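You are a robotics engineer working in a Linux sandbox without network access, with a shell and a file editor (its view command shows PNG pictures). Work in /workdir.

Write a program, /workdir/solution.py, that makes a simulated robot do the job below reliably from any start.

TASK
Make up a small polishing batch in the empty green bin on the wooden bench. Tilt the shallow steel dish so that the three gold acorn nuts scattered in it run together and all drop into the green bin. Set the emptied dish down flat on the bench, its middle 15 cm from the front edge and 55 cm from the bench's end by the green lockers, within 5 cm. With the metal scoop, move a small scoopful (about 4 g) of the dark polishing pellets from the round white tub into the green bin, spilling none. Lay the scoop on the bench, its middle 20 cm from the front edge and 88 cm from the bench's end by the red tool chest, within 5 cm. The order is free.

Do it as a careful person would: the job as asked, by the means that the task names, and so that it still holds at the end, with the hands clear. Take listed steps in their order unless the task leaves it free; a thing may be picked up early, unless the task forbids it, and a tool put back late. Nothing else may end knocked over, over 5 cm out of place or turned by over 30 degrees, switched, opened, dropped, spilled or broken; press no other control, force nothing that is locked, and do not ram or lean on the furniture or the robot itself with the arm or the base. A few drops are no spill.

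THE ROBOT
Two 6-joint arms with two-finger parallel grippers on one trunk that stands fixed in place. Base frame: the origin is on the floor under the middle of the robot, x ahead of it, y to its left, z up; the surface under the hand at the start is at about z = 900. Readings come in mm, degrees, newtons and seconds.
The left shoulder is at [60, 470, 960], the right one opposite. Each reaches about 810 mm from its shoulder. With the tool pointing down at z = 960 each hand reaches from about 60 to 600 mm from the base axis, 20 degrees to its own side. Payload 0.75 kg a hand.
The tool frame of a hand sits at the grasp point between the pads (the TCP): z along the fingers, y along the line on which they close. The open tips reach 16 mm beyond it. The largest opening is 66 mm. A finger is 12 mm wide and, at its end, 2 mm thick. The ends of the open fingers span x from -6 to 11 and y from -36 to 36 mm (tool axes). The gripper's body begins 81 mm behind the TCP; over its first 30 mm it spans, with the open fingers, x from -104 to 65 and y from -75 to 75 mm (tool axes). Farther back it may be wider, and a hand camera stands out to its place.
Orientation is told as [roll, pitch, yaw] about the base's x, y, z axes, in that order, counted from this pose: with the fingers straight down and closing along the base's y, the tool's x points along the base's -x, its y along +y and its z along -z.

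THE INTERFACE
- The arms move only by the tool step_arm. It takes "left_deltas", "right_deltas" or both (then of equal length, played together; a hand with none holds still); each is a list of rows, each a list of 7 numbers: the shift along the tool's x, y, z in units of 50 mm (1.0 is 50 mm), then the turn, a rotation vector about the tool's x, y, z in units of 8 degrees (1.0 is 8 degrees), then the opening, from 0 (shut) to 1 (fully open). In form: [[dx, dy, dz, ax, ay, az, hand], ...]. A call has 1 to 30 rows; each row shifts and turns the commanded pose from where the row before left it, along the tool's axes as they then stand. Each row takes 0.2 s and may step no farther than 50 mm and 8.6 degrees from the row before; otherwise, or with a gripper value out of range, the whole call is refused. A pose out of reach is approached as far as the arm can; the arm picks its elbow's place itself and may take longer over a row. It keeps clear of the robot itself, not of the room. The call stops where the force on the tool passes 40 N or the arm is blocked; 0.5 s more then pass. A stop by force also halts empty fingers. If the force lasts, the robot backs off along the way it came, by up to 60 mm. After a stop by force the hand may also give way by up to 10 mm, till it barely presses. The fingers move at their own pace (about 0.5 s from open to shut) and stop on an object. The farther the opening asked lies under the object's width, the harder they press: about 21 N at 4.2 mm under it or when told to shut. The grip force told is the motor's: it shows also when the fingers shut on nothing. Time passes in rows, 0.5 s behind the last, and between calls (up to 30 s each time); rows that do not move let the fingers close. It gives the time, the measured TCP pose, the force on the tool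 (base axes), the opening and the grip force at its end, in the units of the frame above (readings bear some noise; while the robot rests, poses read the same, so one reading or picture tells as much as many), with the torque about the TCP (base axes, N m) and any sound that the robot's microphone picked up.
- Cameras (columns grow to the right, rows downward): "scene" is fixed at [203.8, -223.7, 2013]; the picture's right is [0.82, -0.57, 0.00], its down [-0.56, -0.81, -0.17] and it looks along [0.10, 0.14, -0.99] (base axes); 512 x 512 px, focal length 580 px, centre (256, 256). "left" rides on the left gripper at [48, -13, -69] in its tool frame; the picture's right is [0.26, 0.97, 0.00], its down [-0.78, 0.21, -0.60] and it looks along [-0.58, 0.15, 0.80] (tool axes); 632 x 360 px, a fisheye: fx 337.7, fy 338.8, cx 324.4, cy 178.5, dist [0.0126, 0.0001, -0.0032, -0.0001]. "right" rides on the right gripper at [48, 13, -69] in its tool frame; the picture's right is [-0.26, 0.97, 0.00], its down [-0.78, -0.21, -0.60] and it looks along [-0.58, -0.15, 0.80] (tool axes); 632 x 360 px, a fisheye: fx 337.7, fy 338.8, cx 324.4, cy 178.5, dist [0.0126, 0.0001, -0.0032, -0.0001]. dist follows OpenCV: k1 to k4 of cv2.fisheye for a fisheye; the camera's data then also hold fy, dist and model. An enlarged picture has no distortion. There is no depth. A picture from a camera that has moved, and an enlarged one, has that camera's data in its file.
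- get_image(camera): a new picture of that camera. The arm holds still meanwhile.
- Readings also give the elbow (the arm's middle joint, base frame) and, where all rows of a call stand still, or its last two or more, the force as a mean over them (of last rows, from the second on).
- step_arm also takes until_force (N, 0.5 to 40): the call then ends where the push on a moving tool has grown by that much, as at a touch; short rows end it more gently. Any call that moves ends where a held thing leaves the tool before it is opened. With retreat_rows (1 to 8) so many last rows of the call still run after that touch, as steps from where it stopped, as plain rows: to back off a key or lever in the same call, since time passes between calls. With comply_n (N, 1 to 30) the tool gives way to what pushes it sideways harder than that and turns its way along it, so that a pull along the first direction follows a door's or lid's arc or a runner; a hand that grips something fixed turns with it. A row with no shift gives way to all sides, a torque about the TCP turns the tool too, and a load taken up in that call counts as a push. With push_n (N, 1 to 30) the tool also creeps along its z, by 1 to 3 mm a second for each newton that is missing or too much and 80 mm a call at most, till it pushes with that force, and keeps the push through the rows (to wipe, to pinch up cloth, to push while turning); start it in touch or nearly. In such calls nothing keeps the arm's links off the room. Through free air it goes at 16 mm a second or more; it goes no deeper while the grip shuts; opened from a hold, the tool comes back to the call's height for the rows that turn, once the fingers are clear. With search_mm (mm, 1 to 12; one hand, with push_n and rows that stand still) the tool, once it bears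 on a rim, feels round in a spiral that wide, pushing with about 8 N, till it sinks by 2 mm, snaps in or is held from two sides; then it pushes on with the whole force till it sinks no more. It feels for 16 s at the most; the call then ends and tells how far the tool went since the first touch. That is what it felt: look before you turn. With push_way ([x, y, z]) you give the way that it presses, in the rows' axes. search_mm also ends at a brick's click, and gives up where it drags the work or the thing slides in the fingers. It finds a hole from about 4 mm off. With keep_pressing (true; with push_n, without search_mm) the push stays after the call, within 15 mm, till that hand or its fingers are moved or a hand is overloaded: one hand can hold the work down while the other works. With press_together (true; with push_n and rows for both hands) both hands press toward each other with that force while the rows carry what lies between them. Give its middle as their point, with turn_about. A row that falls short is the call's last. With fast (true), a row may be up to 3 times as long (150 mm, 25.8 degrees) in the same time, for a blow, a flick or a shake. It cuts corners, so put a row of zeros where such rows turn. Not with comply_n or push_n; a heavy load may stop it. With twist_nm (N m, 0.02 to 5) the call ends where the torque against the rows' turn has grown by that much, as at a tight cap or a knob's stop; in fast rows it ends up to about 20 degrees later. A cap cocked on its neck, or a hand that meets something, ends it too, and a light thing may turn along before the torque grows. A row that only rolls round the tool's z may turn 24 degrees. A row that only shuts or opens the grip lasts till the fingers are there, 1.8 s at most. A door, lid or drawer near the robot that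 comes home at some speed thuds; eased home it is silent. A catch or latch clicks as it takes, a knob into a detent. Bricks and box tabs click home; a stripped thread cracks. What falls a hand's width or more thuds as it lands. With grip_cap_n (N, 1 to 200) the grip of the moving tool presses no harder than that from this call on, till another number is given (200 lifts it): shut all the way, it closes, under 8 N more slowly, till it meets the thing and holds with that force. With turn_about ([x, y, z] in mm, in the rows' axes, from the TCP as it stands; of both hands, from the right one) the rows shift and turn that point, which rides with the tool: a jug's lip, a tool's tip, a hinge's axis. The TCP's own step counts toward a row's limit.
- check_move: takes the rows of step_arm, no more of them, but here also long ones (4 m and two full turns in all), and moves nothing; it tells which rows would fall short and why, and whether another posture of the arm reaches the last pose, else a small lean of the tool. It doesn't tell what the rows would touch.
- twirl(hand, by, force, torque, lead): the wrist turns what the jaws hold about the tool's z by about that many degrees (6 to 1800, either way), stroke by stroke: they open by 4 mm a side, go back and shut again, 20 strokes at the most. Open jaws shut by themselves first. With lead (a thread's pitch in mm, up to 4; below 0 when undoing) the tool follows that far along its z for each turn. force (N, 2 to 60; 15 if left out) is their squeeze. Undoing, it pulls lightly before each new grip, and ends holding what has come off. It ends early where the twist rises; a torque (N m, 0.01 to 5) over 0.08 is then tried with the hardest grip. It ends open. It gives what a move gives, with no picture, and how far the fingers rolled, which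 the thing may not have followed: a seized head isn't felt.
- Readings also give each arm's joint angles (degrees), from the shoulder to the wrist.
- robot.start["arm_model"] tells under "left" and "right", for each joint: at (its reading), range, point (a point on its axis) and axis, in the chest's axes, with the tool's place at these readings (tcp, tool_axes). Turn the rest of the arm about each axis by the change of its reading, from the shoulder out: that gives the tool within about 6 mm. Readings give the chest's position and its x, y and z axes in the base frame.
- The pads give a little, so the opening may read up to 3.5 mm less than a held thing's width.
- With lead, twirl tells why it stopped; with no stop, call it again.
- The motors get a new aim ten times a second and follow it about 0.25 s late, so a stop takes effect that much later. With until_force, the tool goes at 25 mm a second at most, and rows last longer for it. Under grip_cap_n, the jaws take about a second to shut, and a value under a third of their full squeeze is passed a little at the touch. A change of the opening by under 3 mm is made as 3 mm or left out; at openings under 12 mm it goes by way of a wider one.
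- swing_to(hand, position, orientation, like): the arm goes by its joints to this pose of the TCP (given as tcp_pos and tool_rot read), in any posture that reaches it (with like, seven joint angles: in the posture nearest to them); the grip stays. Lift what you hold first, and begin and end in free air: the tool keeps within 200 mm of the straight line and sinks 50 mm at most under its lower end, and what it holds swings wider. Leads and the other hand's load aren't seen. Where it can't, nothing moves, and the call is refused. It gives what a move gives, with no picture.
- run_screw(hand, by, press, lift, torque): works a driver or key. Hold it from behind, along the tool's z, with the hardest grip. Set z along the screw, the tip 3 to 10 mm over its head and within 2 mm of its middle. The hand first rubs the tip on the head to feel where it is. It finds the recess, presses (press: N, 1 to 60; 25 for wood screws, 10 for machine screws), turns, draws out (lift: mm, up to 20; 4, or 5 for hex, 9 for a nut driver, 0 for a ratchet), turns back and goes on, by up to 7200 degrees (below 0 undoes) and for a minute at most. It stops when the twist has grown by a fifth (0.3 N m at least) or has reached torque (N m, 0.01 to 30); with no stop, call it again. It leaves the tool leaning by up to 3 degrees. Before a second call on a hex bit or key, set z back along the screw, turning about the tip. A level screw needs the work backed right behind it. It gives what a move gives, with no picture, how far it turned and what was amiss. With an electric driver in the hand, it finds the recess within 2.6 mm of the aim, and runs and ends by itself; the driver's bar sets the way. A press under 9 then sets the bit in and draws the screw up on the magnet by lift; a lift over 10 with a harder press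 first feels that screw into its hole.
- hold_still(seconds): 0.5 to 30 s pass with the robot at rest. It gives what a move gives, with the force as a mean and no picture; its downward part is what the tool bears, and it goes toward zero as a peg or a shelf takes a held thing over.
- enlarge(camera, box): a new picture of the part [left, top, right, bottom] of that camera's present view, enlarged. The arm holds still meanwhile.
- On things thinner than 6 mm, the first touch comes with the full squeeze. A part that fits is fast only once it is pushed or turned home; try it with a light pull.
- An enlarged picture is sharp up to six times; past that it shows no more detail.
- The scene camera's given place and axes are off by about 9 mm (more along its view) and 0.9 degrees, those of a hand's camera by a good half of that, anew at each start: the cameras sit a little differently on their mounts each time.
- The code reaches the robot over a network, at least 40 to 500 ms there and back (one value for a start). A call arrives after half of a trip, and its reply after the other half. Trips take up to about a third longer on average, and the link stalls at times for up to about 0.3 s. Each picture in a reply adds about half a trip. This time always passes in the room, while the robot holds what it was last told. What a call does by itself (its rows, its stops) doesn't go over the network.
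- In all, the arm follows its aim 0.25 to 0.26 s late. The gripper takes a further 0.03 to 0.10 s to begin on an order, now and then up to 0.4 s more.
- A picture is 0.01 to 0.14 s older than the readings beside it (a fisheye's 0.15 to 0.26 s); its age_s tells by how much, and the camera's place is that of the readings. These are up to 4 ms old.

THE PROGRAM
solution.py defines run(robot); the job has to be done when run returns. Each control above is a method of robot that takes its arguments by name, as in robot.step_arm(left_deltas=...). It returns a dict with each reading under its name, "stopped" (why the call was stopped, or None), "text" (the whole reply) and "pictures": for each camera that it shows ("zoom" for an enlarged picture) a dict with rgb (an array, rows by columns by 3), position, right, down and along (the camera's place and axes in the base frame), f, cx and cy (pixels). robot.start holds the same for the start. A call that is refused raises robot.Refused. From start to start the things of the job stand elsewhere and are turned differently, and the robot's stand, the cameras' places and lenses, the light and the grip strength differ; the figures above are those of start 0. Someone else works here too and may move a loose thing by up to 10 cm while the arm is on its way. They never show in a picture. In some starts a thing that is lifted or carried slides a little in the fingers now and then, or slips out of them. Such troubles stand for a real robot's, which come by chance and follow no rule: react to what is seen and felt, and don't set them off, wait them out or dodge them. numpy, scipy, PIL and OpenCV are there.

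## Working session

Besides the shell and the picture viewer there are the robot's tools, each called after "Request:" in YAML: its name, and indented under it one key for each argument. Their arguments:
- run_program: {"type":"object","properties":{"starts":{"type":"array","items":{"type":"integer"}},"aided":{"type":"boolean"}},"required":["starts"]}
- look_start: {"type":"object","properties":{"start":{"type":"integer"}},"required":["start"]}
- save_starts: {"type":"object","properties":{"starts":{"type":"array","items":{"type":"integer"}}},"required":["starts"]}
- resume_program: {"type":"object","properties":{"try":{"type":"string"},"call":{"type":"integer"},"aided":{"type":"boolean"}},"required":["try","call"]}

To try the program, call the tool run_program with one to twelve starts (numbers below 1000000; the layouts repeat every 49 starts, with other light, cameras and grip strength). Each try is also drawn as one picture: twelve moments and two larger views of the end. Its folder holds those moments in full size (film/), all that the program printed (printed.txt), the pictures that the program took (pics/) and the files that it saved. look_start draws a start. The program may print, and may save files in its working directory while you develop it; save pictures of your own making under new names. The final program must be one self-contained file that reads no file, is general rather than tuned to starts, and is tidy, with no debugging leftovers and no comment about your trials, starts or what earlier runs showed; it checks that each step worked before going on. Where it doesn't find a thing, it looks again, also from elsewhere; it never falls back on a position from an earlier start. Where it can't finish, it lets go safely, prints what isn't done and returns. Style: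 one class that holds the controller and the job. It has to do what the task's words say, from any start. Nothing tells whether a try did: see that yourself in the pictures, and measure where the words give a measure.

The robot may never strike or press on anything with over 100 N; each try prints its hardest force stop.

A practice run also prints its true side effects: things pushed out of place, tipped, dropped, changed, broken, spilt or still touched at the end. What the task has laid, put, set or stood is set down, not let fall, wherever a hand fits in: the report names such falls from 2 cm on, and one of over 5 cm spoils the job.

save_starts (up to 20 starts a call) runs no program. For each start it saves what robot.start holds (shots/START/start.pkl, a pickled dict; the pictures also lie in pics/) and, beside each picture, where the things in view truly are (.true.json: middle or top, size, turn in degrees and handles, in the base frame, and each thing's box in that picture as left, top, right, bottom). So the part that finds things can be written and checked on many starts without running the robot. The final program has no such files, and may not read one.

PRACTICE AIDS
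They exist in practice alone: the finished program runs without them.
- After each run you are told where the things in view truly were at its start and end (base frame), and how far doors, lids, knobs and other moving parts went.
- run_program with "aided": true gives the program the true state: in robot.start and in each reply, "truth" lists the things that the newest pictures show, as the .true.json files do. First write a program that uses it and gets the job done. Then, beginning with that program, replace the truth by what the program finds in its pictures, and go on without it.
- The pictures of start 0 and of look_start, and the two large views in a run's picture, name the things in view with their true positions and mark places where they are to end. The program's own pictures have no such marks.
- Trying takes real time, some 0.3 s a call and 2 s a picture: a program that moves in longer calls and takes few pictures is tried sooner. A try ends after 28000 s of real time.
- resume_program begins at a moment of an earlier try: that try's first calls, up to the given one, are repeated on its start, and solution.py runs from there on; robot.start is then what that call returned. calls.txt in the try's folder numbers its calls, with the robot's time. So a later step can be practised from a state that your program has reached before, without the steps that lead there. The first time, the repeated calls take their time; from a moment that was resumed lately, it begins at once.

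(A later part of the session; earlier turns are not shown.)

View /workdir/dev/m.png

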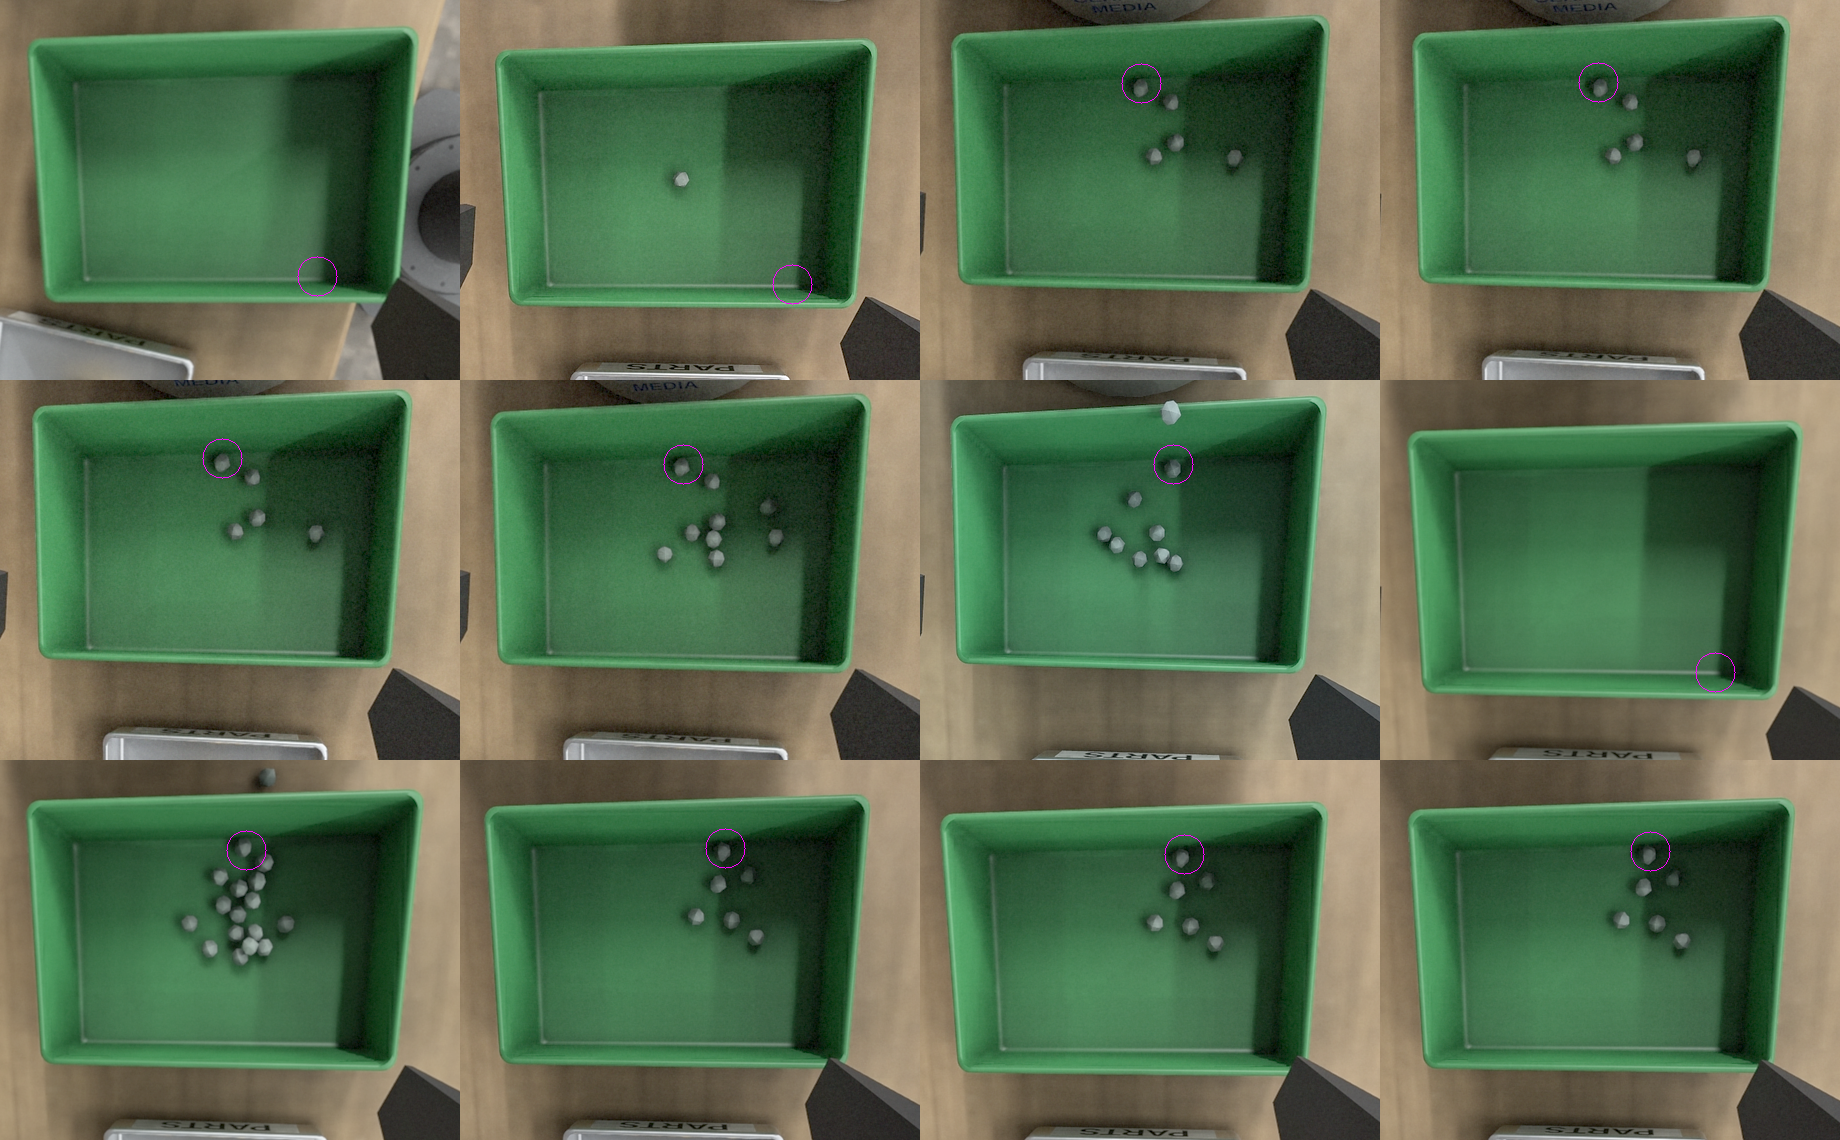

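```bash
cd /workdir/src; ls; wc -l *.py; cat build.sh; cat c_core.py
```

```text
a_geom.py
a_shapes.py
b_vision.py
build.sh
c_core.py
c_pick.py
c_work.py
harness.py
old
x10.py
x11.py
x12.py
  126 a_geom.py
   75 a_shapes.py
  270 b_vision.py
  296 c_core.py
  188 c_pick.py
  146 c_work.py
   24 harness.py
   26 x10.py
   17 x11.py
    2 x12.py
 1170 total
#!/bin/bash
cd /workdir/src; cat a_geom.py a_shapes.py b_vision.py c_*.py > ../dev/lib.py
cat ../dev/lib.py harness.py "$@" > ../solution.py; python3 -m py_compile ../solution.py
class Job:
    """The controller of both arms and the job that they do."""

    def __init__(self, robot):
        self.robot = robot
        self.now = robot.start
        self.jaws = {hand: 1.0 for hand in SHOULDER}
        self.lead = {hand: np.zeros(6) for hand in SHOULDER}
        self.zero = {hand: np.zeros(6) for hand in SHOULDER}
        self.mount = {camera: np.zeros(6) for camera in ("scene", *SHOULDER)}
        self.wood, self.wide, self.things, self.held = {}, {}, {}, {}
        self.matches, self.watched, self.pattern, self.clutter = [], [], None, None
        self.front, self.ends = -np.inf, {}

    # ---- moving

    def read_pose(self, hand):
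        roll, pitch, yaw = self.now[hand + "_tool_rot"]
        return np.array(self.now[hand + "_tcp_pos"], float), rz(yaw) @ ry(pitch) @ rx(roll) @ DOWN

    def read_joints(self, hand):
        return joints_for(hand, self.read_pose(hand))

    def joints(self, hand):
        return self.read_joints(hand) + self.zero[hand]

    def pose(self, hand):
        return tool_pose(hand, self.joints(hand))

    def rows(self, hand, path):
        """Rows that ease the joints through a path, each joint aimed ahead by what its friction holds back."""
        q = self.joints(hand)
        aims = [tool_pose(hand, q - self.zero[hand] + self.lead[hand])]
        before_last = [q, *path][-2]
        for goal in [*path[:-1], *(before_last + share * (path[-1] - before_last) for share in (0.55, 0.85, 1))]:
            self.lead[hand] = np.clip(self.lead[hand] + 4 * (goal - q), FRICTION_LOW, FRICTION_HIGH)
            aims.append(tool_pose(hand, goal - self.zero[hand] + self.lead[hand]))
            q = goal
        aims = aims[:1] + between(aims, 48, 8.4)
        steps = [chain(inverse(a), b) for a, b in zip(aims, aims[1:])]
        return [[*(shift / 50).tolist(), *(spin_of(turn) / 8).tolist(), self.jaws[hand]] for shift, turn in steps]

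    def play(self, paths, **options):
        """Follow a joint path with each hand named; tells whether they were followed to the end."""
        rows = {hand: self.rows(hand, path) for hand, path in paths.items()}
        count = max(map(len, rows.values()))
        for hand in rows:
            rows[hand] += [[0.0] * 6 + [self.jaws[hand]]] * (count - len(rows[hand]))
        for first in range(0, count, 30):
            self.now = self.robot.step_arm(**{hand + "_deltas": rows[hand][first:first + 30] for hand in rows},
                                           **options)
            if self.now["stopped"]:
                self.lead.update({hand: np.zeros(6) for hand in rows})
                return False
        return True

    def move(self, hand, *poses, step=30.0, swing=6.0, **options):
        """Take the tool along straight lines through the poses."""
        path = between([self.pose(hand), *poses], step, swing)
        return self.play({hand: [joints_for(hand, pose) for pose in path]}, **options)

    def swing(self, goals):
        """Take each hand named straight to a set of joint values."""
        return self.play({hand: sweep(self.joints(hand), goal) for hand, goal in goals.items()})

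    def overhead(self, hand, pose):
        """The pose raised over the clutter, as far as the arm reaches."""
        raised = [shifted(pose, max(height - pose[0][2], 0) * UP) for height in (1110, 1070, 1030)]
        return next((high for high in raised if ease(hand, [pose, high]) > 3), pose)

    def travel(self, hand, pose):
        """Take the empty hand up, across and down to a pose."""
        if not (self.move(hand, self.overhead(hand, self.pose(hand)))
                and self.swing({hand: joints_for(hand, self.overhead(hand, pose))}) and self.move(hand, pose)):
            raise RuntimeError(f"the {hand} arm was stopped on its way")

    def park(self):
        """Take both hands out of the scene camera's view of the bench."""
        for _ in range(3):
            away = [hand for hand in SHOULDER if np.abs(self.joints(hand) - PARKED * MIRROR[hand]).max() > 10]
            for hand in away:
                if self.pose(hand)[0][2] < 1090:
                    self.move(hand, self.overhead(hand, self.pose(hand)))
            if not away or self.swing({hand: PARKED * MIRROR[hand] for hand in away}):
                return

    def grip(self, hand, opening):
        """Set the jaws and give the width that they come to."""
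        self.jaws[hand] = opening
        self.now = self.robot.step_arm(**{hand + "_deltas": [[0.0] * 6 + [opening]] * 2})
        return self.now[hand + "_width"]

    # ---- seeing

    def camera_pose(self, view, zero, mount):
        if view.camera == "scene":
            return nudged(view.given, mount)
        return chain(tool_pose(view.camera, view.joints + zero), nudged(view.given, mount))

    def correct(self, view):
        view.pose = self.camera_pose(view, self.zero.get(view.camera), self.mount[view.camera])
        return view

    def view_of(self, camera, picture):
        axes = np.transpose([picture["right"], picture["down"], picture["along"]])
        view = SimpleNamespace(camera=camera, rgb=picture["rgb"], tone=tones(picture["rgb"]),
                               given=(np.array(picture["position"], float), Rotation.from_matrix(axes).as_matrix()),
                               focal=np.array([picture["f"], picture.get("fy", picture["f"])]),
                               centre=np.array([picture["cx"], picture["cy"]]),
                               dist=picture["dist"] if picture.get("model") == "fisheye" else None)
        if camera != "scene":
            view.joints = self.read_joints(camera)
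            view.given = chain(inverse(self.read_pose(camera)), view.given)
        if camera not in self.wood:
            self.wood[camera] = wood_tone(view.tone)
        view.tone = view.tone - self.wood[camera]
        return self.correct(view)

    def look(self, camera):
        self.wide[camera] = self.view_of(camera, self.robot.get_image(camera=camera)["pictures"][camera])
        return self.wide[camera]

    def look_at(self, camera, point, radius):
        """An enlarged picture of what lies within a radius of a point."""
        wide = self.wide[camera]
        if camera != "scene":
            wide.joints = self.read_joints(camera)
        self.correct(wide)
        size = np.array(wide.tone.shape[1::-1])
        half = np.minimum(size / size.min() * radius * wide.focal[0] / np.linalg.norm(point - wide.pose[0]), size / 2)
        middle = np.clip(project(wide, point), half, size - half)
        reply = self.robot.enlarge(camera=camera, box=[int(v) for v in (*(middle - half), *(middle + half))])
        return self.view_of(camera, reply["pictures"]["zoom"])

    def map_grain(self):
        self.look("scene")
        tiles = [self.look_at("scene", np.array([480, y, BENCH]), 250) for y in (-480, -160, 160, 480)]
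        patterns, seen = np.sum([grain(tile, tile.pose) for tile in tiles], 0)
        self.pattern = (patterns / np.maximum(seen, 1), np.minimum(seen, 1)), tiles[0].pose, self.wide["scene"]

    def add_matches(self, view):
        reference, mapped_from, _ = self.pattern
        directions, points = register(view, reference)
        if len(points):
            self.matches.append((view, directions, (points - mapped_from[0]) @ mapped_from[1], mapped_from))

    def calibrate(self):
        """Find the joints' zero errors and the cameras' true places that make all matches of grain agree."""
        def misses(x):
            zero, mount = dict(left=x[:6], right=x[6:12]), dict(left=x[12:18], right=x[18:24])
            scene = nudged(self.wide["scene"].given, x[24:])
            gaps = [(landing(self.camera_pose(view, zero[view.camera], mount[view.camera]), directions)
                     - landing(scene, from_above))[:, :2] for view, directions, from_above, _ in self.matches]
            return np.append(np.concatenate(gaps) / 3, x / leeway)

        for hand in SHOULDER:
            if sum(view.camera == hand for view, *_ in self.matches) < 4:
                return False
        leeway = np.array([1.5, 1, 1, 3, 2.5, 2.5] * 2 + [5, 5, 7, 0.6, 0.6, 0.6] * 2 + [8, 8, 14, 0.8, 0.8, 0.8])
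        fit = least_squares(misses, np.zeros(30), x_scale=leeway, loss="soft_l1", ftol=1e-4)
        self.zero = dict(left=fit.x[:6], right=fit.x[6:12])
        self.mount = dict(left=fit.x[12:18], right=fit.x[18:24], scene=fit.x[24:])
        return 3 * np.median(np.abs(fit.fun[:-30])) < 2.5

    def measure_front(self):
        """Where the wood begins, by the vote of many views, as some show the shelf under the bench too."""
        views = [self.look("scene"), *(self.correct(view) for view, *_ in self.matches)]
        edges = [edge_along(sample(view, is_wood(view), MAP[:150]),
                            sample(view, np.ones(view.tone.shape[:2]), MAP[:150]), MAP[:, 0, 0], 10) for view in views]
        edges = [edge for edge in edges if edge is not None]
        if not edges:
            raise RuntimeError("the bench's front edge was not found")
        self.front = np.median(edges)

    def measure_end(self, hand):
        """Where the wood ends on a hand's side, if its camera shows that."""
        view, y = self.look(hand), np.sign(SHOULDER[hand][1]) * np.arange(1600, 500, -CELL)
        ground = ground_at(self.front + np.arange(15, 120, CELL), y).transpose(1, 0, 2)
        lit, warm = sample(view, view.tone[..., 2] > -0.9, ground) > 0.99, sample(view, view.tone[..., 0], ground)
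        wood = lit & (np.abs(warm) < 0.2)
        return edge_along(np.abs(warm - np.median(warm[wood])) < 0.14, lit, y, 20) if wood.sum() > 500 else None

    def survey(self):
        """Calibrate, and measure where the bench begins and ends."""
        self.park()
        self.map_grain()
        for shift in ([0, 0, 0, 0, 0, 0], [12, 4, -4, 0, 0, 25], [-12, 8, -8, 0, 0, -25]):
            for posture in CALIBRATION_POSTURES:
                self.swing({hand: (posture + shift) * MIRROR[hand] for hand in SHOULDER})
                for hand in SHOULDER:
                    self.add_matches(self.look(hand))
            if self.calibrate():
                break
        else:
            raise RuntimeError("the cameras could not be calibrated")
        self.park()
        self.measure_front()
        for shift in ([0, 0, 0, 0, 0, 0], [0, 0, 0, 0, -8, 30], [-10, 0, 0, 0, -8, -30]):
            missing = [hand for hand in SHOULDER if self.ends.get(hand) is None]
            if missing:
                self.swing({hand: (END_POSTURE[hand] + shift) * MIRROR[hand] for hand in missing})
                self.ends.update({hand: self.measure_end(hand) for hand in missing})
        self.park()
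        if None in self.ends.values():
            raise RuntimeError("the bench's ends were not found")

    def evidence(self, view, name):
        """For each pixel +1 where it looks like the thing, -1 where it is bare bench, and else 0."""
        warm, green, light = view.tone.transpose(2, 0, 1)
        rows, columns = np.mgrid[:len(warm), :warm.shape[1]]
        off_bench = landing(view.pose, rays(view, np.dstack([columns, rows])))[..., 0] < self.front + 2
        other = np.clip((-warm - 0.24) / 0.12, -1, 1)
        if name == "bin":
            image = np.where((green > 0.15) | (other < 0), np.clip((green - 0.25) / 0.15, -1, 1), 0)
            off_bench &= image < 0
        else:
            image = np.where((green > 0.3) | (light < -0.95), 0, other)
            image[(warm > 0.15) & (green > 0.08)] = name == "dish"
        if name == "tub":
            image[(blur(green, 2) > 0.03) & (green < 0.3) & (other > 0) & (light < -0.3)] = 3
        image[off_bench | (light < -0.95) & (image < 0)] = 0
        for thing in set(self.things) - {name, "bin"} if name in HAND_FOR else ():
            image[(silhouette(view, thing, self.things[thing]) > 0) & (image > 0)] = 0
        for thing in set(self.held) - {name}:
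            hidden = silhouette(view, thing, chain(self.pose(HAND_FOR[thing]), self.held[thing]))
            image[cv2.dilate(hidden, disc(8)) > 0] = 0
        return image.astype(np.float32)

    def fit_on_bench(self, name, sights, guess, close=False):
        """Fit a thing's place and heading; from close by also the scoop's height and roll on its round bottom."""
        def pose_of(x):
            dx, dy, turn, dz, roll = np.pad(x, (0, 5 - len(x)))
            rotation = rz(bearing(guess[1][:, 0]) + turn) @ rx(roll)
            return np.append(guess[0][:2] + [dx, dy], BENCH + dz) + SCOOP_AXIS - rotation @ SCOOP_AXIS, rotation

        sights = [(view, np.minimum(image, 1)) for view, image in sights]
        count = 5 if close else 2 if name == "tub" else 3
        return fit_outline(name, sights, pose_of, [6, 6, 5, 4, 15][:count], np.array([200, 200, 200, 5, 20])[:count])

    def find(self, name, *hands):
        """Look for a thing with the scene camera and the hands' cameras: where it was, then all over the bench."""
        def guesses():
            if name in self.things:
                yield self.things[name]
            view = self.look("scene")
            sights = [(view, self.evidence(view, name))] + from_hands
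            fits = [self.fit_on_bench(name, sights, guess) for guess in candidates(name, sights)]
            for pose, *_ in sorted(fits, key=lambda fit: 3 * fit[2] - fit[1])[:2]:
                if self.clutter is None or self.clearance(pose[0][None], *SHAPES) > 10:
                    yield pose

        from_hands = [(view, self.evidence(view, name)) for view in map(self.look, hands)]
        for guess in guesses():
            view = self.look_at("scene", guess[0], 160)
            pose, confirmed, denied = self.fit_on_bench(name, [(view, self.evidence(view, name))] + from_hands, guess)
            if confirmed > 0.58 and denied < 0.3 * confirmed:
                self.things[name] = pose
                return True
        return False

    def search(self, name):
        """Find a thing with the hands out of the way, if need be with a hand's camera from several places."""
        self.park()
        if not self.find(name):
            hand = "left" if name in ("dish", "bin") else "right"
            found = any(self.swing({hand: posture * MIRROR[hand]}) and self.find(name, hand)
                        for posture in CALIBRATION_POSTURES)
            self.park()
            if not found:
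                raise RuntimeError(f"the {name} was not found")
        return self.things[name]

    def map_clutter(self):
        """Note how far each pixel of the scene camera lies from anything on the bench that is not of the job."""
        view = self.look("scene")
        rows, columns = np.mgrid[:len(view.tone), :view.tone.shape[1]]
        taken = ~is_wood(view) & (landing(view.pose, rays(view, np.dstack([columns, rows])))[..., 0] > self.front + 8)
        ours = np.max([silhouette(view, name, pose) for name, pose in self.things.items()], 0)
        taken = cv2.morphologyEx(np.uint8(taken & (cv2.dilate(ours, disc(3)) == 0)), cv2.MORPH_OPEN, np.ones((4, 4)))
        count, patches = cv2.connectedComponents(taken)
        beyond_shadows = np.bincount(patches[cv2.dilate(ours, disc(20)) == 0], minlength=count)
        taken &= beyond_shadows[patches] > 80
        mm_per_pixel = (view.pose[0][2] - BENCH) / view.focal[0]
        self.clutter = view, cv2.distanceTransform(1 - taken, cv2.DIST_L2, 3) * mm_per_pixel

    def clearance(self, points, *ignored):
        """How far some points stay from the clutter and from the things of the job."""
        view, room = self.clutter
        pixels = np.clip(project(view, points), 0, len(room) - 1).astype(int)
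        gaps = [np.maximum(room[pixels[:, 1], pixels[:, 0]], points[:, 2] - CLUTTER_TOP)]
        for name in set(self.things) - set(ignored):
            x, y, z = np.abs(place(inverse(self.things[name]), points)).T
            length, width, height = SHAPES[name][0].max(0)
            across = np.hypot(x, y) - length if name == "tub" else np.maximum(x - length, y - width)
            gaps.append(np.maximum(across, z - height))
        return np.min(gaps)
```

```bash
cd /workdir/src; cat c_pick.py
```

```text
    def peer(self, hand, name, offsets, sight):
        """Bring a hand's camera to the first offset from a thing that it reaches, with the thing on a line of sight."""
        middle, turn = self.things[name]
        across, poses = turn[:, 1 if name == "dish" else 0], []
        for offset, sign in product(np.array(offsets), (1, -1)):
            aimed = Rotation.align_vectors([-offset, sign * across], [sight, [1, 0, 0]], [np.inf, 1])[0]
            poses.append(chain((middle + offset, aimed.as_matrix()), inverse(self.wide[hand].given)))
        self.jaws[hand] = 1.0
        self.swing({hand: joints_for(hand, max(poses, key=lambda pose: min(ease(hand, [pose]), 8)))})

    def inspect(self, name):
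        """A close picture from above of the bin or the dish, and its pose in that picture."""
        for offset in ([-15, 20, 320], [-40, 0, 340], [0, 45, 300]):
            self.search(name)
            self.peer("left", name, [offset + k * np.array([-22, 26, -13]) for k in range(4)], BEYOND_FINGERS)
            view = self.look_at("left", self.things[name][0], 85)
            pose, confirmed, denied = self.fit_on_bench(name, [(view, self.evidence(view, name))], self.things[name])
            self.park()
            if confirmed > 0.35 and denied < 0.2 and np.linalg.norm(pose[0] - self.things[name][0]) < 25:
                return view, pose
        raise RuntimeError(f"the {name} was not seen from above")

    def watch(self, hand):
        """Turn the idle hand's camera on the work, and keep its picture and the scene camera's for comparing."""
        self.peer(hand, *WATCH_POSTS[hand], BETWEEN_FINGERS)
        self.watched = [self.look("scene"), self.look(hand)]

    def stands(self, name):
        """Whether a thing still stands in its place; if it has been moved, bare bench shows where it was."""
        for before in self.watched:
            body = (silhouette(before, name, self.things[name]) > 0) & (self.evidence(before, name) > 0.5)
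            bare = self.evidence(self.look(before.camera), name) < -0.5
            if np.sum(body & bare) > 0.1 * body.sum() + 30:
                self.find(name, self.watched[1].camera)
                return False
        return True

    def check_stands(self, name):
        if not self.stands(name):
            raise RuntimeError(f"the {name} has been moved")

    # ---- taking up and setting down

    def holds(self, hand):
        return self.now[hand + "_width"] > 1.0 and self.now[hand + "_grip_force"] > 5

    def merit(self, name, grasp, way, *ignored):
        """The smallest margin of the joints, the gripper and the held thing along the thing's way."""
        tool = [chain(pose, grasp) for pose in way]
        margin = ease(HAND_FOR[name], tool)
        if margin < 0:
            return margin - 100
        gaps = [self.clearance(np.vstack([place(pose, GRIPPER) for pose in tool]), name) - 8,
                self.clearance(np.vstack([place(pose, np.vstack(SHAPES[name])[::3]) for pose in way]), name, *ignored)]
        return min(margin, 2 * min(gaps))

    def merit_at(self, name, grasp, pose):
        return self.merit(name, grasp, [shifted(pose, 60 * UP), pose])

    def grasp(self, name):
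        return inverse(self.held[name])

    def check_hold(self, name, arrived):
        if not self.holds(HAND_FOR[name]):
            raise RuntimeError(f"the {name} is not in the hand")
        if not arrived:
            raise RuntimeError(f"the {name} was stopped on its way")

    def carry(self, name, *poses, step=25.0, swing=6.0):
        """Take the held thing through poses."""
        hand = HAND_FOR[name]
        way = between([chain(self.pose(hand), self.held[name]), *poses], step, swing)
        self.check_hold(name, self.play({hand: [joints_for(hand, chain(pose, self.grasp(name))) for pose in way]}))

    def bring(self, name, pose):
        """Take the held thing by the joints to a pose, in an arc that clears what stands between."""
        def score(rise):
            points = np.vstack([place(tool_pose(hand, q), body) for q in straight + rise * arc])
            return min(self.clearance(points, name), points[:, 2].min() - BENCH - 40, 30) - 0.1 * rise

        hand = HAND_FOR[name]
        straight = sweep(self.joints(hand), joints_for(hand, chain(pose, self.grasp(name))))
        arc = np.sin(np.linspace(0, np.pi, len(straight) + 1))[1:, None] * [0, -1, 0, 0, 0, 0]
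        body = np.vstack([place(self.held[name], np.vstack(SHAPES[name])), GRIPPER])
        self.check_hold(name, self.play({hand: straight + max(range(0, 25, 4), key=score) * arc}))

    def sight_scoop(self, grasp):
        """The scoop's pose as the camera of the hand that is to take it sees it from close by."""
        seen = self.things["scoop"]
        lookouts = [chain(seen, ([-15, 0, 33] - distance * grasp[1][:, 2], grasp[1])) for distance in (85, 70, 55)]
        self.travel("right", max(lookouts, key=lambda pose: min(ease("right", [pose]), 3)))
        view = self.look("right")
        pose, confirmed, denied = self.fit_on_bench("scoop", [(view, self.evidence(view, "scoop"))], seen, close=True)
        if confirmed < 0.35 or denied > 0.12 or np.linalg.norm(pose[0] - seen[0]) > 30:
            raise RuntimeError("the scoop has been moved")
        return pose

    def refit_scoop(self):
        """Measure how the scoop sits between the fingers, in whose plane it may slide and turn, if it shows there."""
        def pose_of(x):
            return chain(tool, chain((np.array([x[0], 0, x[1]]), ry(x[2])), self.held["scoop"]))

        view, tool = self.look("right"), self.pose("right")
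        pose, confirmed, denied = fit_outline("scoop", [(view, self.evidence(view, "scoop"))], pose_of, [3, 5, 8],
                                              np.array([8, 12, 20]))
        if confirmed < 0.15 or denied > 0.15:
            return False
        self.held["scoop"] = chain(inverse(tool), pose)
        return True

    def take(self, name, grasp):
        """Grip and lift a thing; the grasp is the tool's pose in the thing's frame."""
        hand = HAND_FOR[name]
        self.jaws[hand] = OPENING[name]
        if name == "scoop":
            pose = self.sight_scoop(grasp)
        else:
            pose = self.things[name]
            self.travel(hand, chain(pose, shifted(grasp, 60 * UP)))
        for height in (40, 24, 10, 0):
            if not self.move(hand, chain(pose, shifted(grasp, height * UP)), step=15):
                raise RuntimeError(f"the fingers met something at the {name}")
            if height == 40:
                self.check_stands(name)
        self.grip(hand, 0.0)
        self.held[name] = inverse(grasp)
        if not (self.holds(hand) and (self.refit_scoop() if name == "scoop" else self.stands(name))):
            del self.held[name]
            raise RuntimeError(f"the {name} was not gripped as planned")
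        self.carry(name, shifted(pose, 15 * UP), step=8)
        self.carry(name, shifted(pose, 100 * UP))

    def resting_places(self, name):
        """The poses in which a thing may end, each with a penalty for its distance from the goal."""
        headings = range(0, 360, 15) if name == "scoop" else (0, -10, 10, -20, 20)
        return [((self.goal(name) + [dx, dy, 0], rz(heading)), 0.3 * np.hypot(dx, dy) + (name == "dish") * abs(heading))
                for dx, dy, heading in product((0, -20, 20), (0, -20, 20), headings)]

    def goal(self, name):
        if name == "dish":
            return np.array([self.front + 150, self.ends["left"] - 550, BENCH])
        return np.array([self.front + 200, self.ends["right"] + 880, BENCH])

    def put_down(self, name):
        """Set the held thing down at its goal, turned so that it can be taken again."""
        def score(option):
            pose, penalty = option
            grasps = [self.grasp(name)] + DIGGING_GRASPS[:1] * (name == "scoop")
            return min(*(self.merit_at(name, grasp, pose) for grasp in grasps), 20) - penalty

        hand = HAND_FOR[name]
        pose, _ = max(self.resting_places(name), key=score)
        self.bring(name, chain(self.overhead(hand, chain(pose, self.grasp(name))), self.held[name]))
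        self.carry(name, shifted(pose, 45 * UP))
        if name == "scoop":
            self.refit_scoop()
        self.carry(name, shifted(pose, 12 * UP), step=12)
        self.move(hand, chain(shifted(pose, -1 * UP), self.grasp(name)), step=5, until_force=10)
        self.things[name] = pose

    def release(self, name):
        """Open the fingers and take the hand away."""
        hand = HAND_FOR[name]
        self.grip(hand, OPENING[name])
        self.held.pop(name, None)
        pose = self.pose(hand)
        self.move(hand, shifted(pose, -6 * pose[1][:, 2]), shifted(pose, 60 * UP - 10 * pose[1][:, 2]), step=15)
        self.park()

    def attempt(self, step, *arguments):
        """Run a step and tell whether it came to its end."""
        try:
            step(*arguments)
        except (RuntimeError, self.robot.Refused) as trouble:
            print(f"Interrupted: {trouble}")
            return False
        return True

    def handle(self, name, grasp, *work):
        """Take a thing, work with it, set it down at its goal and clear the hand; tells whether the work was done."""
        self.watch(OTHER[HAND_FOR[name]])
        done = self.attempt(self.take, name, grasp) and (not work or self.attempt(*work))
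        for _ in range(3):
            if name not in self.held or not self.holds(HAND_FOR[name]) or self.attempt(self.put_down, name):
                break
        self.release(name)
        return done
```

```bash
cd /workdir/src; cat c_work.py
```

```text
    # ---- the job

    def plan_dig(self, grasp, push):
        """The best way to plunge the scoop's nose to the tub's floor, push it ahead and lift out what it has taken."""
        stations = [(0, 115, 55), (-10, 62, 78), (-10, 45, 78), (-10, 6, 78), (0.6 * push - 10, 6, 78),
                    (0.9 * push - 10, 9, 60), (push - 10, 18, 45), (5, 60, 45), (0, 62, 78), (5, 62, 45), (0, 115, 55)]
        ways = [scoop_way(self.things["tub"][0], heading, stations) for heading in range(120, 270, 10)]
        return max(ways, key=lambda way: self.merit("scoop", grasp, way, "tub"))

    def plan_tipping(self, grasp, vessel):
        """The best way to tip the scoop out over a vessel, carried there as level as the arm allows."""
        def way(heading, pitch):
            stations = [(-15, rim + 30, pitch), (-24, rim + 12, 82), (-26, rim + 12, 114)]
            return scoop_way(self.things[vessel][0], heading, stations)

        rim = SHAPES[vessel][0][:, 2].max()
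        return way(*max(product(range(170, 260, 10), range(45, 80, 5)),
                        key=lambda plan: min(self.merit("scoop", grasp, way(*plan), vessel), 8) - 0.3 * plan[1]))

    def tip_scoop(self, vessel):
        """Empty the scoop into a vessel, unless that has been moved."""
        way = self.plan_tipping(self.grasp("scoop"), vessel)
        self.carry("scoop", way[0], step=12, swing=2)
        if not self.stands(vessel):
            return False
        self.carry("scoop", *way[1:], step=10, swing=2.5)
        self.robot.hold_still(seconds=1.5)
        self.carry("scoop", way[1], shifted(way[0], 20 * UP))
        return True

    def dig(self, push):
        way = self.plan_dig(self.grasp("scoop"), push)
        self.carry("scoop", way[0])
        self.check_stands("tub")
        self.carry("scoop", way[1])
        self.carry("scoop", way[2])
        self.attempt(lambda: self.carry("scoop", *way[3:7], step=6.4, swing=3))
        self.carry("scoop", *way[7:], swing=5)

    def ladle(self, least, most):
        """Dig till the scoop holds about the number of pellets asked for, and tip them into the bin."""
        def area():
            self.carry("scoop", shown, step=15, swing=4)
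            pose = chain(self.pose("right"), self.held["scoop"])
            return load_area(self.look_at("left", place(pose, NOSE), 55), pose)

        shown, = scoop_way(self.things["tub"][0], 185, [(5, 115, 55)])
        self.bring("scoop", shown)
        empty, load, extra = area(), 0, 0
        for digs in range(1, 13):
            self.dig(min(2 * (least - load) + extra, 22))
            before, load = load, (area() - empty) / PELLET_AREA
            extra = extra + 3 if load < before + 1 else 0
            if load > most:
                self.tip_scoop("tub")
                load = 0
            elif load >= least - max(digs - 6, 0):
                break
        else:
            self.tip_scoop("tub")
            self.dig(2 * least)
        if not self.tip_scoop("bin"):
            self.carry("scoop", shown, step=12, swing=2)
            self.tip_scoop("tub")
            raise RuntimeError("the bin has been moved")

    def add_pellets(self):
        """Move pellets till the bin holds a small scoopful."""
        count = len(pellets_in(*self.inspect("bin")))
        for _ in range(8):
            if count >= ENOUGH_PELLETS:
                return
            self.search("tub")
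            scoop = self.search("scoop")
            grasp = max(DIGGING_GRASPS, key=lambda grasp: min(self.merit_at("scoop", grasp, scoop), 12))
            if self.merit_at("scoop", grasp, scoop) < -50:
                self.handle("scoop", max(SHIFTING_GRASPS, key=lambda grasp: self.merit_at("scoop", grasp, scoop)))
                continue
            self.handle("scoop", grasp, self.ladle, ENOUGH_PELLETS - count, MOST_PELLETS - count)
            count = len(pellets_in(*self.inspect("bin")))
        if count < ENOUGH_PELLETS:
            raise RuntimeError(f"the bin holds only {count} pellets")

    def plan_pour(self, grasp):
        """The best way to tilt the dish over one corner, in which the nuts gather, across the bin; and its merit."""
        middle, turn = self.things["bin"]
        plans = []
        for heading in range(-90, -185, -10):
            way = dish_way(middle, heading, [(120, 0), (85, 60), (67, 90), (65, 120)])
            askew = abs((heading - bearing(turn[:, 0])) % 180 - 90)
            plans.append((min(self.merit("dish", grasp, way, "bin"), 8) - 0.1 * askew, way))
        return max(plans, key=lambda plan: plan[0])

    def pour(self):
        _, way = self.plan_pour(self.grasp("dish"))
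        self.carry("dish", way[0], step=20, swing=4)
        self.check_stands("bin")
        self.carry("dish", *way[1:3], swing=4)
        self.carry("dish", way[3], swing=1.5)
        self.carry("dish", *way[2::-1], swing=8)

    def add_nuts(self):
        """Pour from the dish till it is empty."""
        def score(grasp):
            room = np.linalg.norm((nuts - grasp[0] - [5, -12, 0])[:, :2], axis=1).min() - 24
            return min(self.merit_at("dish", grasp, dish), self.plan_pour(grasp)[0], room) - 0.05 * abs(grasp[0][0])

        for _ in range(6):
            view, dish = self.inspect("dish")
            nuts = nuts_in(view, "dish", dish)
            if not len(nuts):
                break
            self.things["dish"] = dish
            self.search("bin")
            self.handle("dish", max(DISH_GRASPS, key=score), self.pour)
        view, pose = self.inspect("bin")
        if len(nuts_in(view, "bin", pose)) < 3:
            raise RuntimeError("not all three nuts are seen in the bin")

    def tidy(self, name):
        """See that a thing lies at its goal, and else take it there."""
        for _ in range(4):
            pose = self.search(name)
            if np.linalg.norm((pose[0] - self.goal(name))[:2]) < 36:
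                return
            grasps = DISH_GRASPS if name == "dish" else DIGGING_GRASPS + SHIFTING_GRASPS
            self.handle(name, max(grasps, key=lambda grasp: self.merit_at(name, grasp, pose)))
        raise RuntimeError(f"the {name} is not at its goal")

    def prepare(self):
        self.survey()
        for name in SHAPES:
            self.search(name)
        self.map_clutter()

    def do(self):
        if not self.attempt(self.prepare):
            print("Not done: the whole job")
            return
        steps = {"moving the pellets": [self.add_pellets], "pouring the nuts": [self.add_nuts],
                 "laying the scoop in its place": [self.tidy, "scoop"],
                 "setting the dish in its place": [self.tidy, "dish"]}
        for title, step in steps.items():
            if not self.attempt(*step):
                print(f"Not done: {title}")
```

```bash
cd /workdir/src; cat a_geom.py a_shapes.py
```

```text
"""Make up a polishing batch: a scoopful of pellets and three nuts go into the green bin.

The cameras and the arms' joints are first calibrated against the grain of the bench top. Things are
then found by fitting their outlines to the pictures, and are looked at again before each contact.
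Lengths are in mm and angles in degrees; a pose is a pair (position, rotation matrix) in the base frame.
"""
from itertools import product
from types import SimpleNamespace

import cv2
import numpy as np
from scipy.optimize import least_squares, minimize
from scipy.spatial.transform import Rotation

BENCH, CLUTTER_TOP = 900.0, 1040.0
UP = np.array([0.0, 0.0, 1.0])
DOWN = np.diag([-1.0, 1.0, -1.0])  # the tool pointing straight down

# The arms. Joint values are (yaw, shoulder, elbow, roll, pitch, twist); postures are the right arm's.
SHOULDER = {"left": np.array([60.0, 470.0, 960.0]), "right": np.array([60.0, -470.0, 960.0])}
MIRROR = {"left": np.array([-1, 1, 1, -1, 1, -1]), "right": np.ones(6)}
UPPER_ARM, FOREARM, HAND, CRANK = 305.9, 300.0, 200.0, 11.3
REACH = UPPER_ARM + FOREARM - 8  # nearer its full length the elbow may snap through
JOINT_LOW = np.array([-170, -100, 10, -170, 12, -170])
JOINT_HIGH = np.array([170, 68, 165, 170, 124, 170])
FRICTION_LOW = np.array([-0.25, -1.2, -0.6, -0.3, -0.5, -0.25])  # how far each joint trails its aim
FRICTION_HIGH = np.array([0.25, 0.35, 0.6, 0.3, 0.5, 0.25])
PARKED = np.array([-55, -30, 85, 0, 110, 0])
CALIBRATION_POSTURES = np.array([[-15, -10, 100, 35, 95, -35], [55, -15, 105, -50, 90, -115],
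                                 [45, -10, 90, -45, 95, 10], [50, -5, 92, -20, 95, 110],
                                 [-35, -40, 120, 40, 80, 115], [-20, 22, 60, 55, 115, 95]])
END_POSTURE = {"left": np.array([-10, -3, 64, -16, 113, 65]), "right": np.array([-42, 10, 48, -18, 98, 32])}
GRIPPER = np.array([[x, y, z] for x in (-104, -50, 0, 65) for y in (-28, 28) for z in (-81, -125)]
                   + [[x, y, z] for x in (-30, 35) for y in (-55, 55) for z in (-81, -111)]
                   + [[x, y, z] for x in (-40, 40) for y in (-40, 40) for z in (-160, -230)], float)

# A flat map of the bench's front part.
CELL = 2.0
MAP = np.stack(np.meshgrid(np.arange(150, 850, CELL), np.arange(-800, 800, CELL), [BENCH], indexing="ij"),
               -1)[:, :, 0]


def spin(vector):
    return Rotation.from_rotvec(np.radians(vector)).as_matrix()


def spin_of(rotation):
    return np.degrees(Rotation.from_matrix(rotation).as_rotvec())


def rx(angle):
    c, s = np.cos(np.radians(angle)), np.sin(np.radians(angle))
    return np.array([[1, 0, 0], [0, c, -s], [0, s, c]])


def ry(angle):
    c, s = np.cos(np.radians(angle)), np.sin(np.radians(angle))
    return np.array([[c, 0, s], [0, 1, 0], [-s, 0, c]])


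def rz(angle):
    c, s = np.cos(np.radians(angle)), np.sin(np.radians(angle))
    return np.array([[c, -s, 0], [s, c, 0], [0, 0, 1]])


def bearing(vector):
    return np.degrees(np.arctan2(vector[1], vector[0]))


def place(pose, points):
    return pose[0] + np.asarray(points, float) @ pose[1].T


def chain(first, second):
    return place(first, second[0]), first[1] @ second[1]


def inverse(pose):
    return -pose[1].T @ pose[0], pose[1].T


def shifted(pose, shift):
    return pose[0] + shift, pose[1]


def tool_pose(hand, q):
    upper, fore = rz(q[0]) @ ry(q[1] + CRANK), rz(q[0]) @ ry(q[1] + q[2])
    tool = fore @ rz(q[3]) @ ry(q[4]) @ rz(q[5])
    return SHOULDER[hand] + UPPER_ARM * upper[:, 2] + FOREARM * fore[:, 2] + HAND * tool[:, 2], tool


def joints_for(hand, pose):
    wrist = pose[0] - HAND * pose[1][:, 2] - SHOULDER[hand]
    span = np.clip(np.linalg.norm(wrist), 20, REACH)
    lean = np.arctan2(np.hypot(*wrist[:2]), wrist[2])
    upper = np.degrees(lean - np.arccos((UPPER_ARM ** 2 + span ** 2 - FOREARM ** 2) / (2 * UPPER_ARM * span)))
    fore = np.degrees(lean + np.arccos((FOREARM ** 2 + span ** 2 - UPPER_ARM ** 2) / (2 * FOREARM * span)))
    m = (rz(bearing(wrist)) @ ry(fore)).T @ pose[1]
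    return np.array([bearing(wrist), upper - CRANK, fore - upper + CRANK, bearing(m[:, 2]),
                     np.degrees(np.arccos(np.clip(m[2, 2], -1, 1))), bearing(m[2, :2] * [-1, 1])])


def sweep(start, goal, step=6.0):
    return np.linspace(start, goal, 2 + int(np.abs(goal - start).max() / step))[1:]


def between(poses, step=30.0, swing=6.0):
    """The poses after the first, filled in so that no step is longer or turns farther than given."""
    path = []
    for (p0, r0), (p1, r1) in zip(poses, poses[1:]):
        turn = spin_of(r0.T @ r1)
        count = int(np.ceil(max(np.linalg.norm(p1 - p0) / step, np.linalg.norm(turn) / swing, 1)))
        path += [(p0 + (p1 - p0) * k / count, r0 @ spin(turn * k / count)) for k in range(1, count + 1)]
    return path


def ease(hand, poses):
    """How far the arm stays from its joints' limits and its full length along a way; below zero it falls short."""
    poses = poses[:1] + between(poses, 40, 12)
    q = np.array([joints_for(hand, pose) for pose in poses])
    if len(q) > 1 and np.abs(np.diff(q, axis=0)).max() > 90:
        return -90.0
    span = max(np.linalg.norm(p - HAND * r[:, 2] - SHOULDER[hand]) for p, r in poses)
    return min((q - JOINT_LOW).min(), (JOINT_HIGH - q).min(), REACH - span)


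def box(length, width, height):
    along = np.linspace(-0.5, 0.5, 7)
    ring = [(a, b) for a in along for b in along if 0.5 in (abs(a), abs(b))]
    return np.array([[a * length, b * width, z] for a, b in ring for z in (0, height)])


def cone(foot, rim, height):
    return np.array([rz(a) @ [r, 0, z] for a in range(0, 360, 10) for r, z in ((foot, 0), (rim, height))])


def trough(*sections):
    """Points on arcs across the x axis, each given as (x, half the width, height of its ends)."""
    across = np.linspace(-1, 1, 13)
    return np.array([[x, width * np.sin(1.3 * a) / np.sin(1.3), 2 + (height - 2) * (1 - np.cos(1.3 * a)) / 0.73]
                     for x, width, height in sections for a in across])


def rod(height, *sections):
    return np.array([[x, 0, height] + rx(a) @ [0, 0, r] for x, r in sections for a in range(0, 360, 30)])


# The things as convex parts; each has its origin on the bench under its middle, the scoop its nose at +x.
BOWL = trough((-23, 35.5, 33), (15, 37.7, 33), (53, 38, 33), (70, 37.3, 28), (85, 36, 22), (97, 30.4, 15),
              (105, 20.6, 11), (109.5, 11, 7))
HANDLE = rod(24.7, (-109.5, 7), (-105, 9), (-95, 10), (-75, 9), (-45, 7.2), (-23, 5.7))
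SHAPES = {"tub": [cone(74, 84, 80)], "bin": [box(160, 110, 60)], "dish": [box(120, 150, 25)], "scoop": [BOWL, HANDLE]}
# Steel walls mirror the bench, so only what lies within their rim is sure to look like steel.
FACES = {**SHAPES, "dish": [box(120, 150, 25)[1::2]],
         "scoop": [np.vstack([BOWL[::13], BOWL[12::13], BOWL[-13:]]), HANDLE]}
SYMMETRY = {"tub": 1, "bin": 180, "dish": 180, "scoop": 360}

NOSE, SCOOP_AXIS, LIP = np.array([109.0, 0.0, 0.0]), np.array([0.0, 0.0, 37.0]), np.array([-60.0, -75.0, 25.0])

HAND_FOR, OTHER = {"scoop": "right", "dish": "left"}, {"right": "left", "left": "right"}
OPENING = {"scoop": 0.35, "dish": 0.45}
FINGER_TIP = np.array([4.0, 0.0, 16.0])
BEYOND_FINGERS, BETWEEN_FINGERS = [0.05, -0.3, 0.95], [0.0, 0.0, 1.0]  # lines of sight in a hand camera's axes
WATCH_POSTS = {"left": ("tub", [[-150, 390, 440], [-120, 430, 400]]), "right": ("bin", [[-80, -380, 300]])}
ENOUGH_PELLETS, MOST_PELLETS = 7, 10.5  # a pellet weighs 0.47 g
PELLET_AREA = 42.0  # what one adds to the picture of a load, in square mm


def scoop_grasp(side, turn, lean):
    """The tool pinching the bowl's flat back wall beside the handle, where the scoop cannot droop."""
    rotation = rx(-side * lean) @ rz(turn) @ DOWN
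    return np.array([-22.0, 18.5 * side, 17.0]) - rotation @ FINGER_TIP, rotation


def dish_grasp(along, lean):
    """The tool pinching the dish's left wall."""
    return np.array([along, 74.0, 23.5]), ry(-lean) @ DOWN


DIGGING_GRASPS = [scoop_grasp(side, -90, lean) for side in (-1, 1) for lean in (0, 12)]
SHIFTING_GRASPS = [scoop_grasp(side, 90, lean) for side in (1, -1) for lean in (0, 12)]
DISH_GRASPS = [dish_grasp(along, lean) for along in (0, -15, 15, -30, 30) for lean in (40, 30)]


def scoop_way(middle, heading, stations):
    """The scoop's poses with its nose at stations (ahead, height, pitch); a positive pitch has the nose down."""
    turns = [rz(heading) @ ry(pitch) for *_, pitch in stations]
    return [(middle + rz(heading) @ [ahead, 0, height] - turn @ NOSE, turn)
            for (ahead, height, _), turn in zip(stations, turns)]


def dish_way(middle, heading, stations):
    """The dish's poses at stations (height of its pouring corner, tilt), with the row of nuts aimed at a middle."""
    way = []
    for height, tilt in stations:
        facing = rz(heading + (110 - tilt) / 5.5)
        turn = facing @ ry(tilt) @ rz(120)
        way.append((middle + facing @ [-34, -24, height] - turn @ LIP, turn))
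    return way
```

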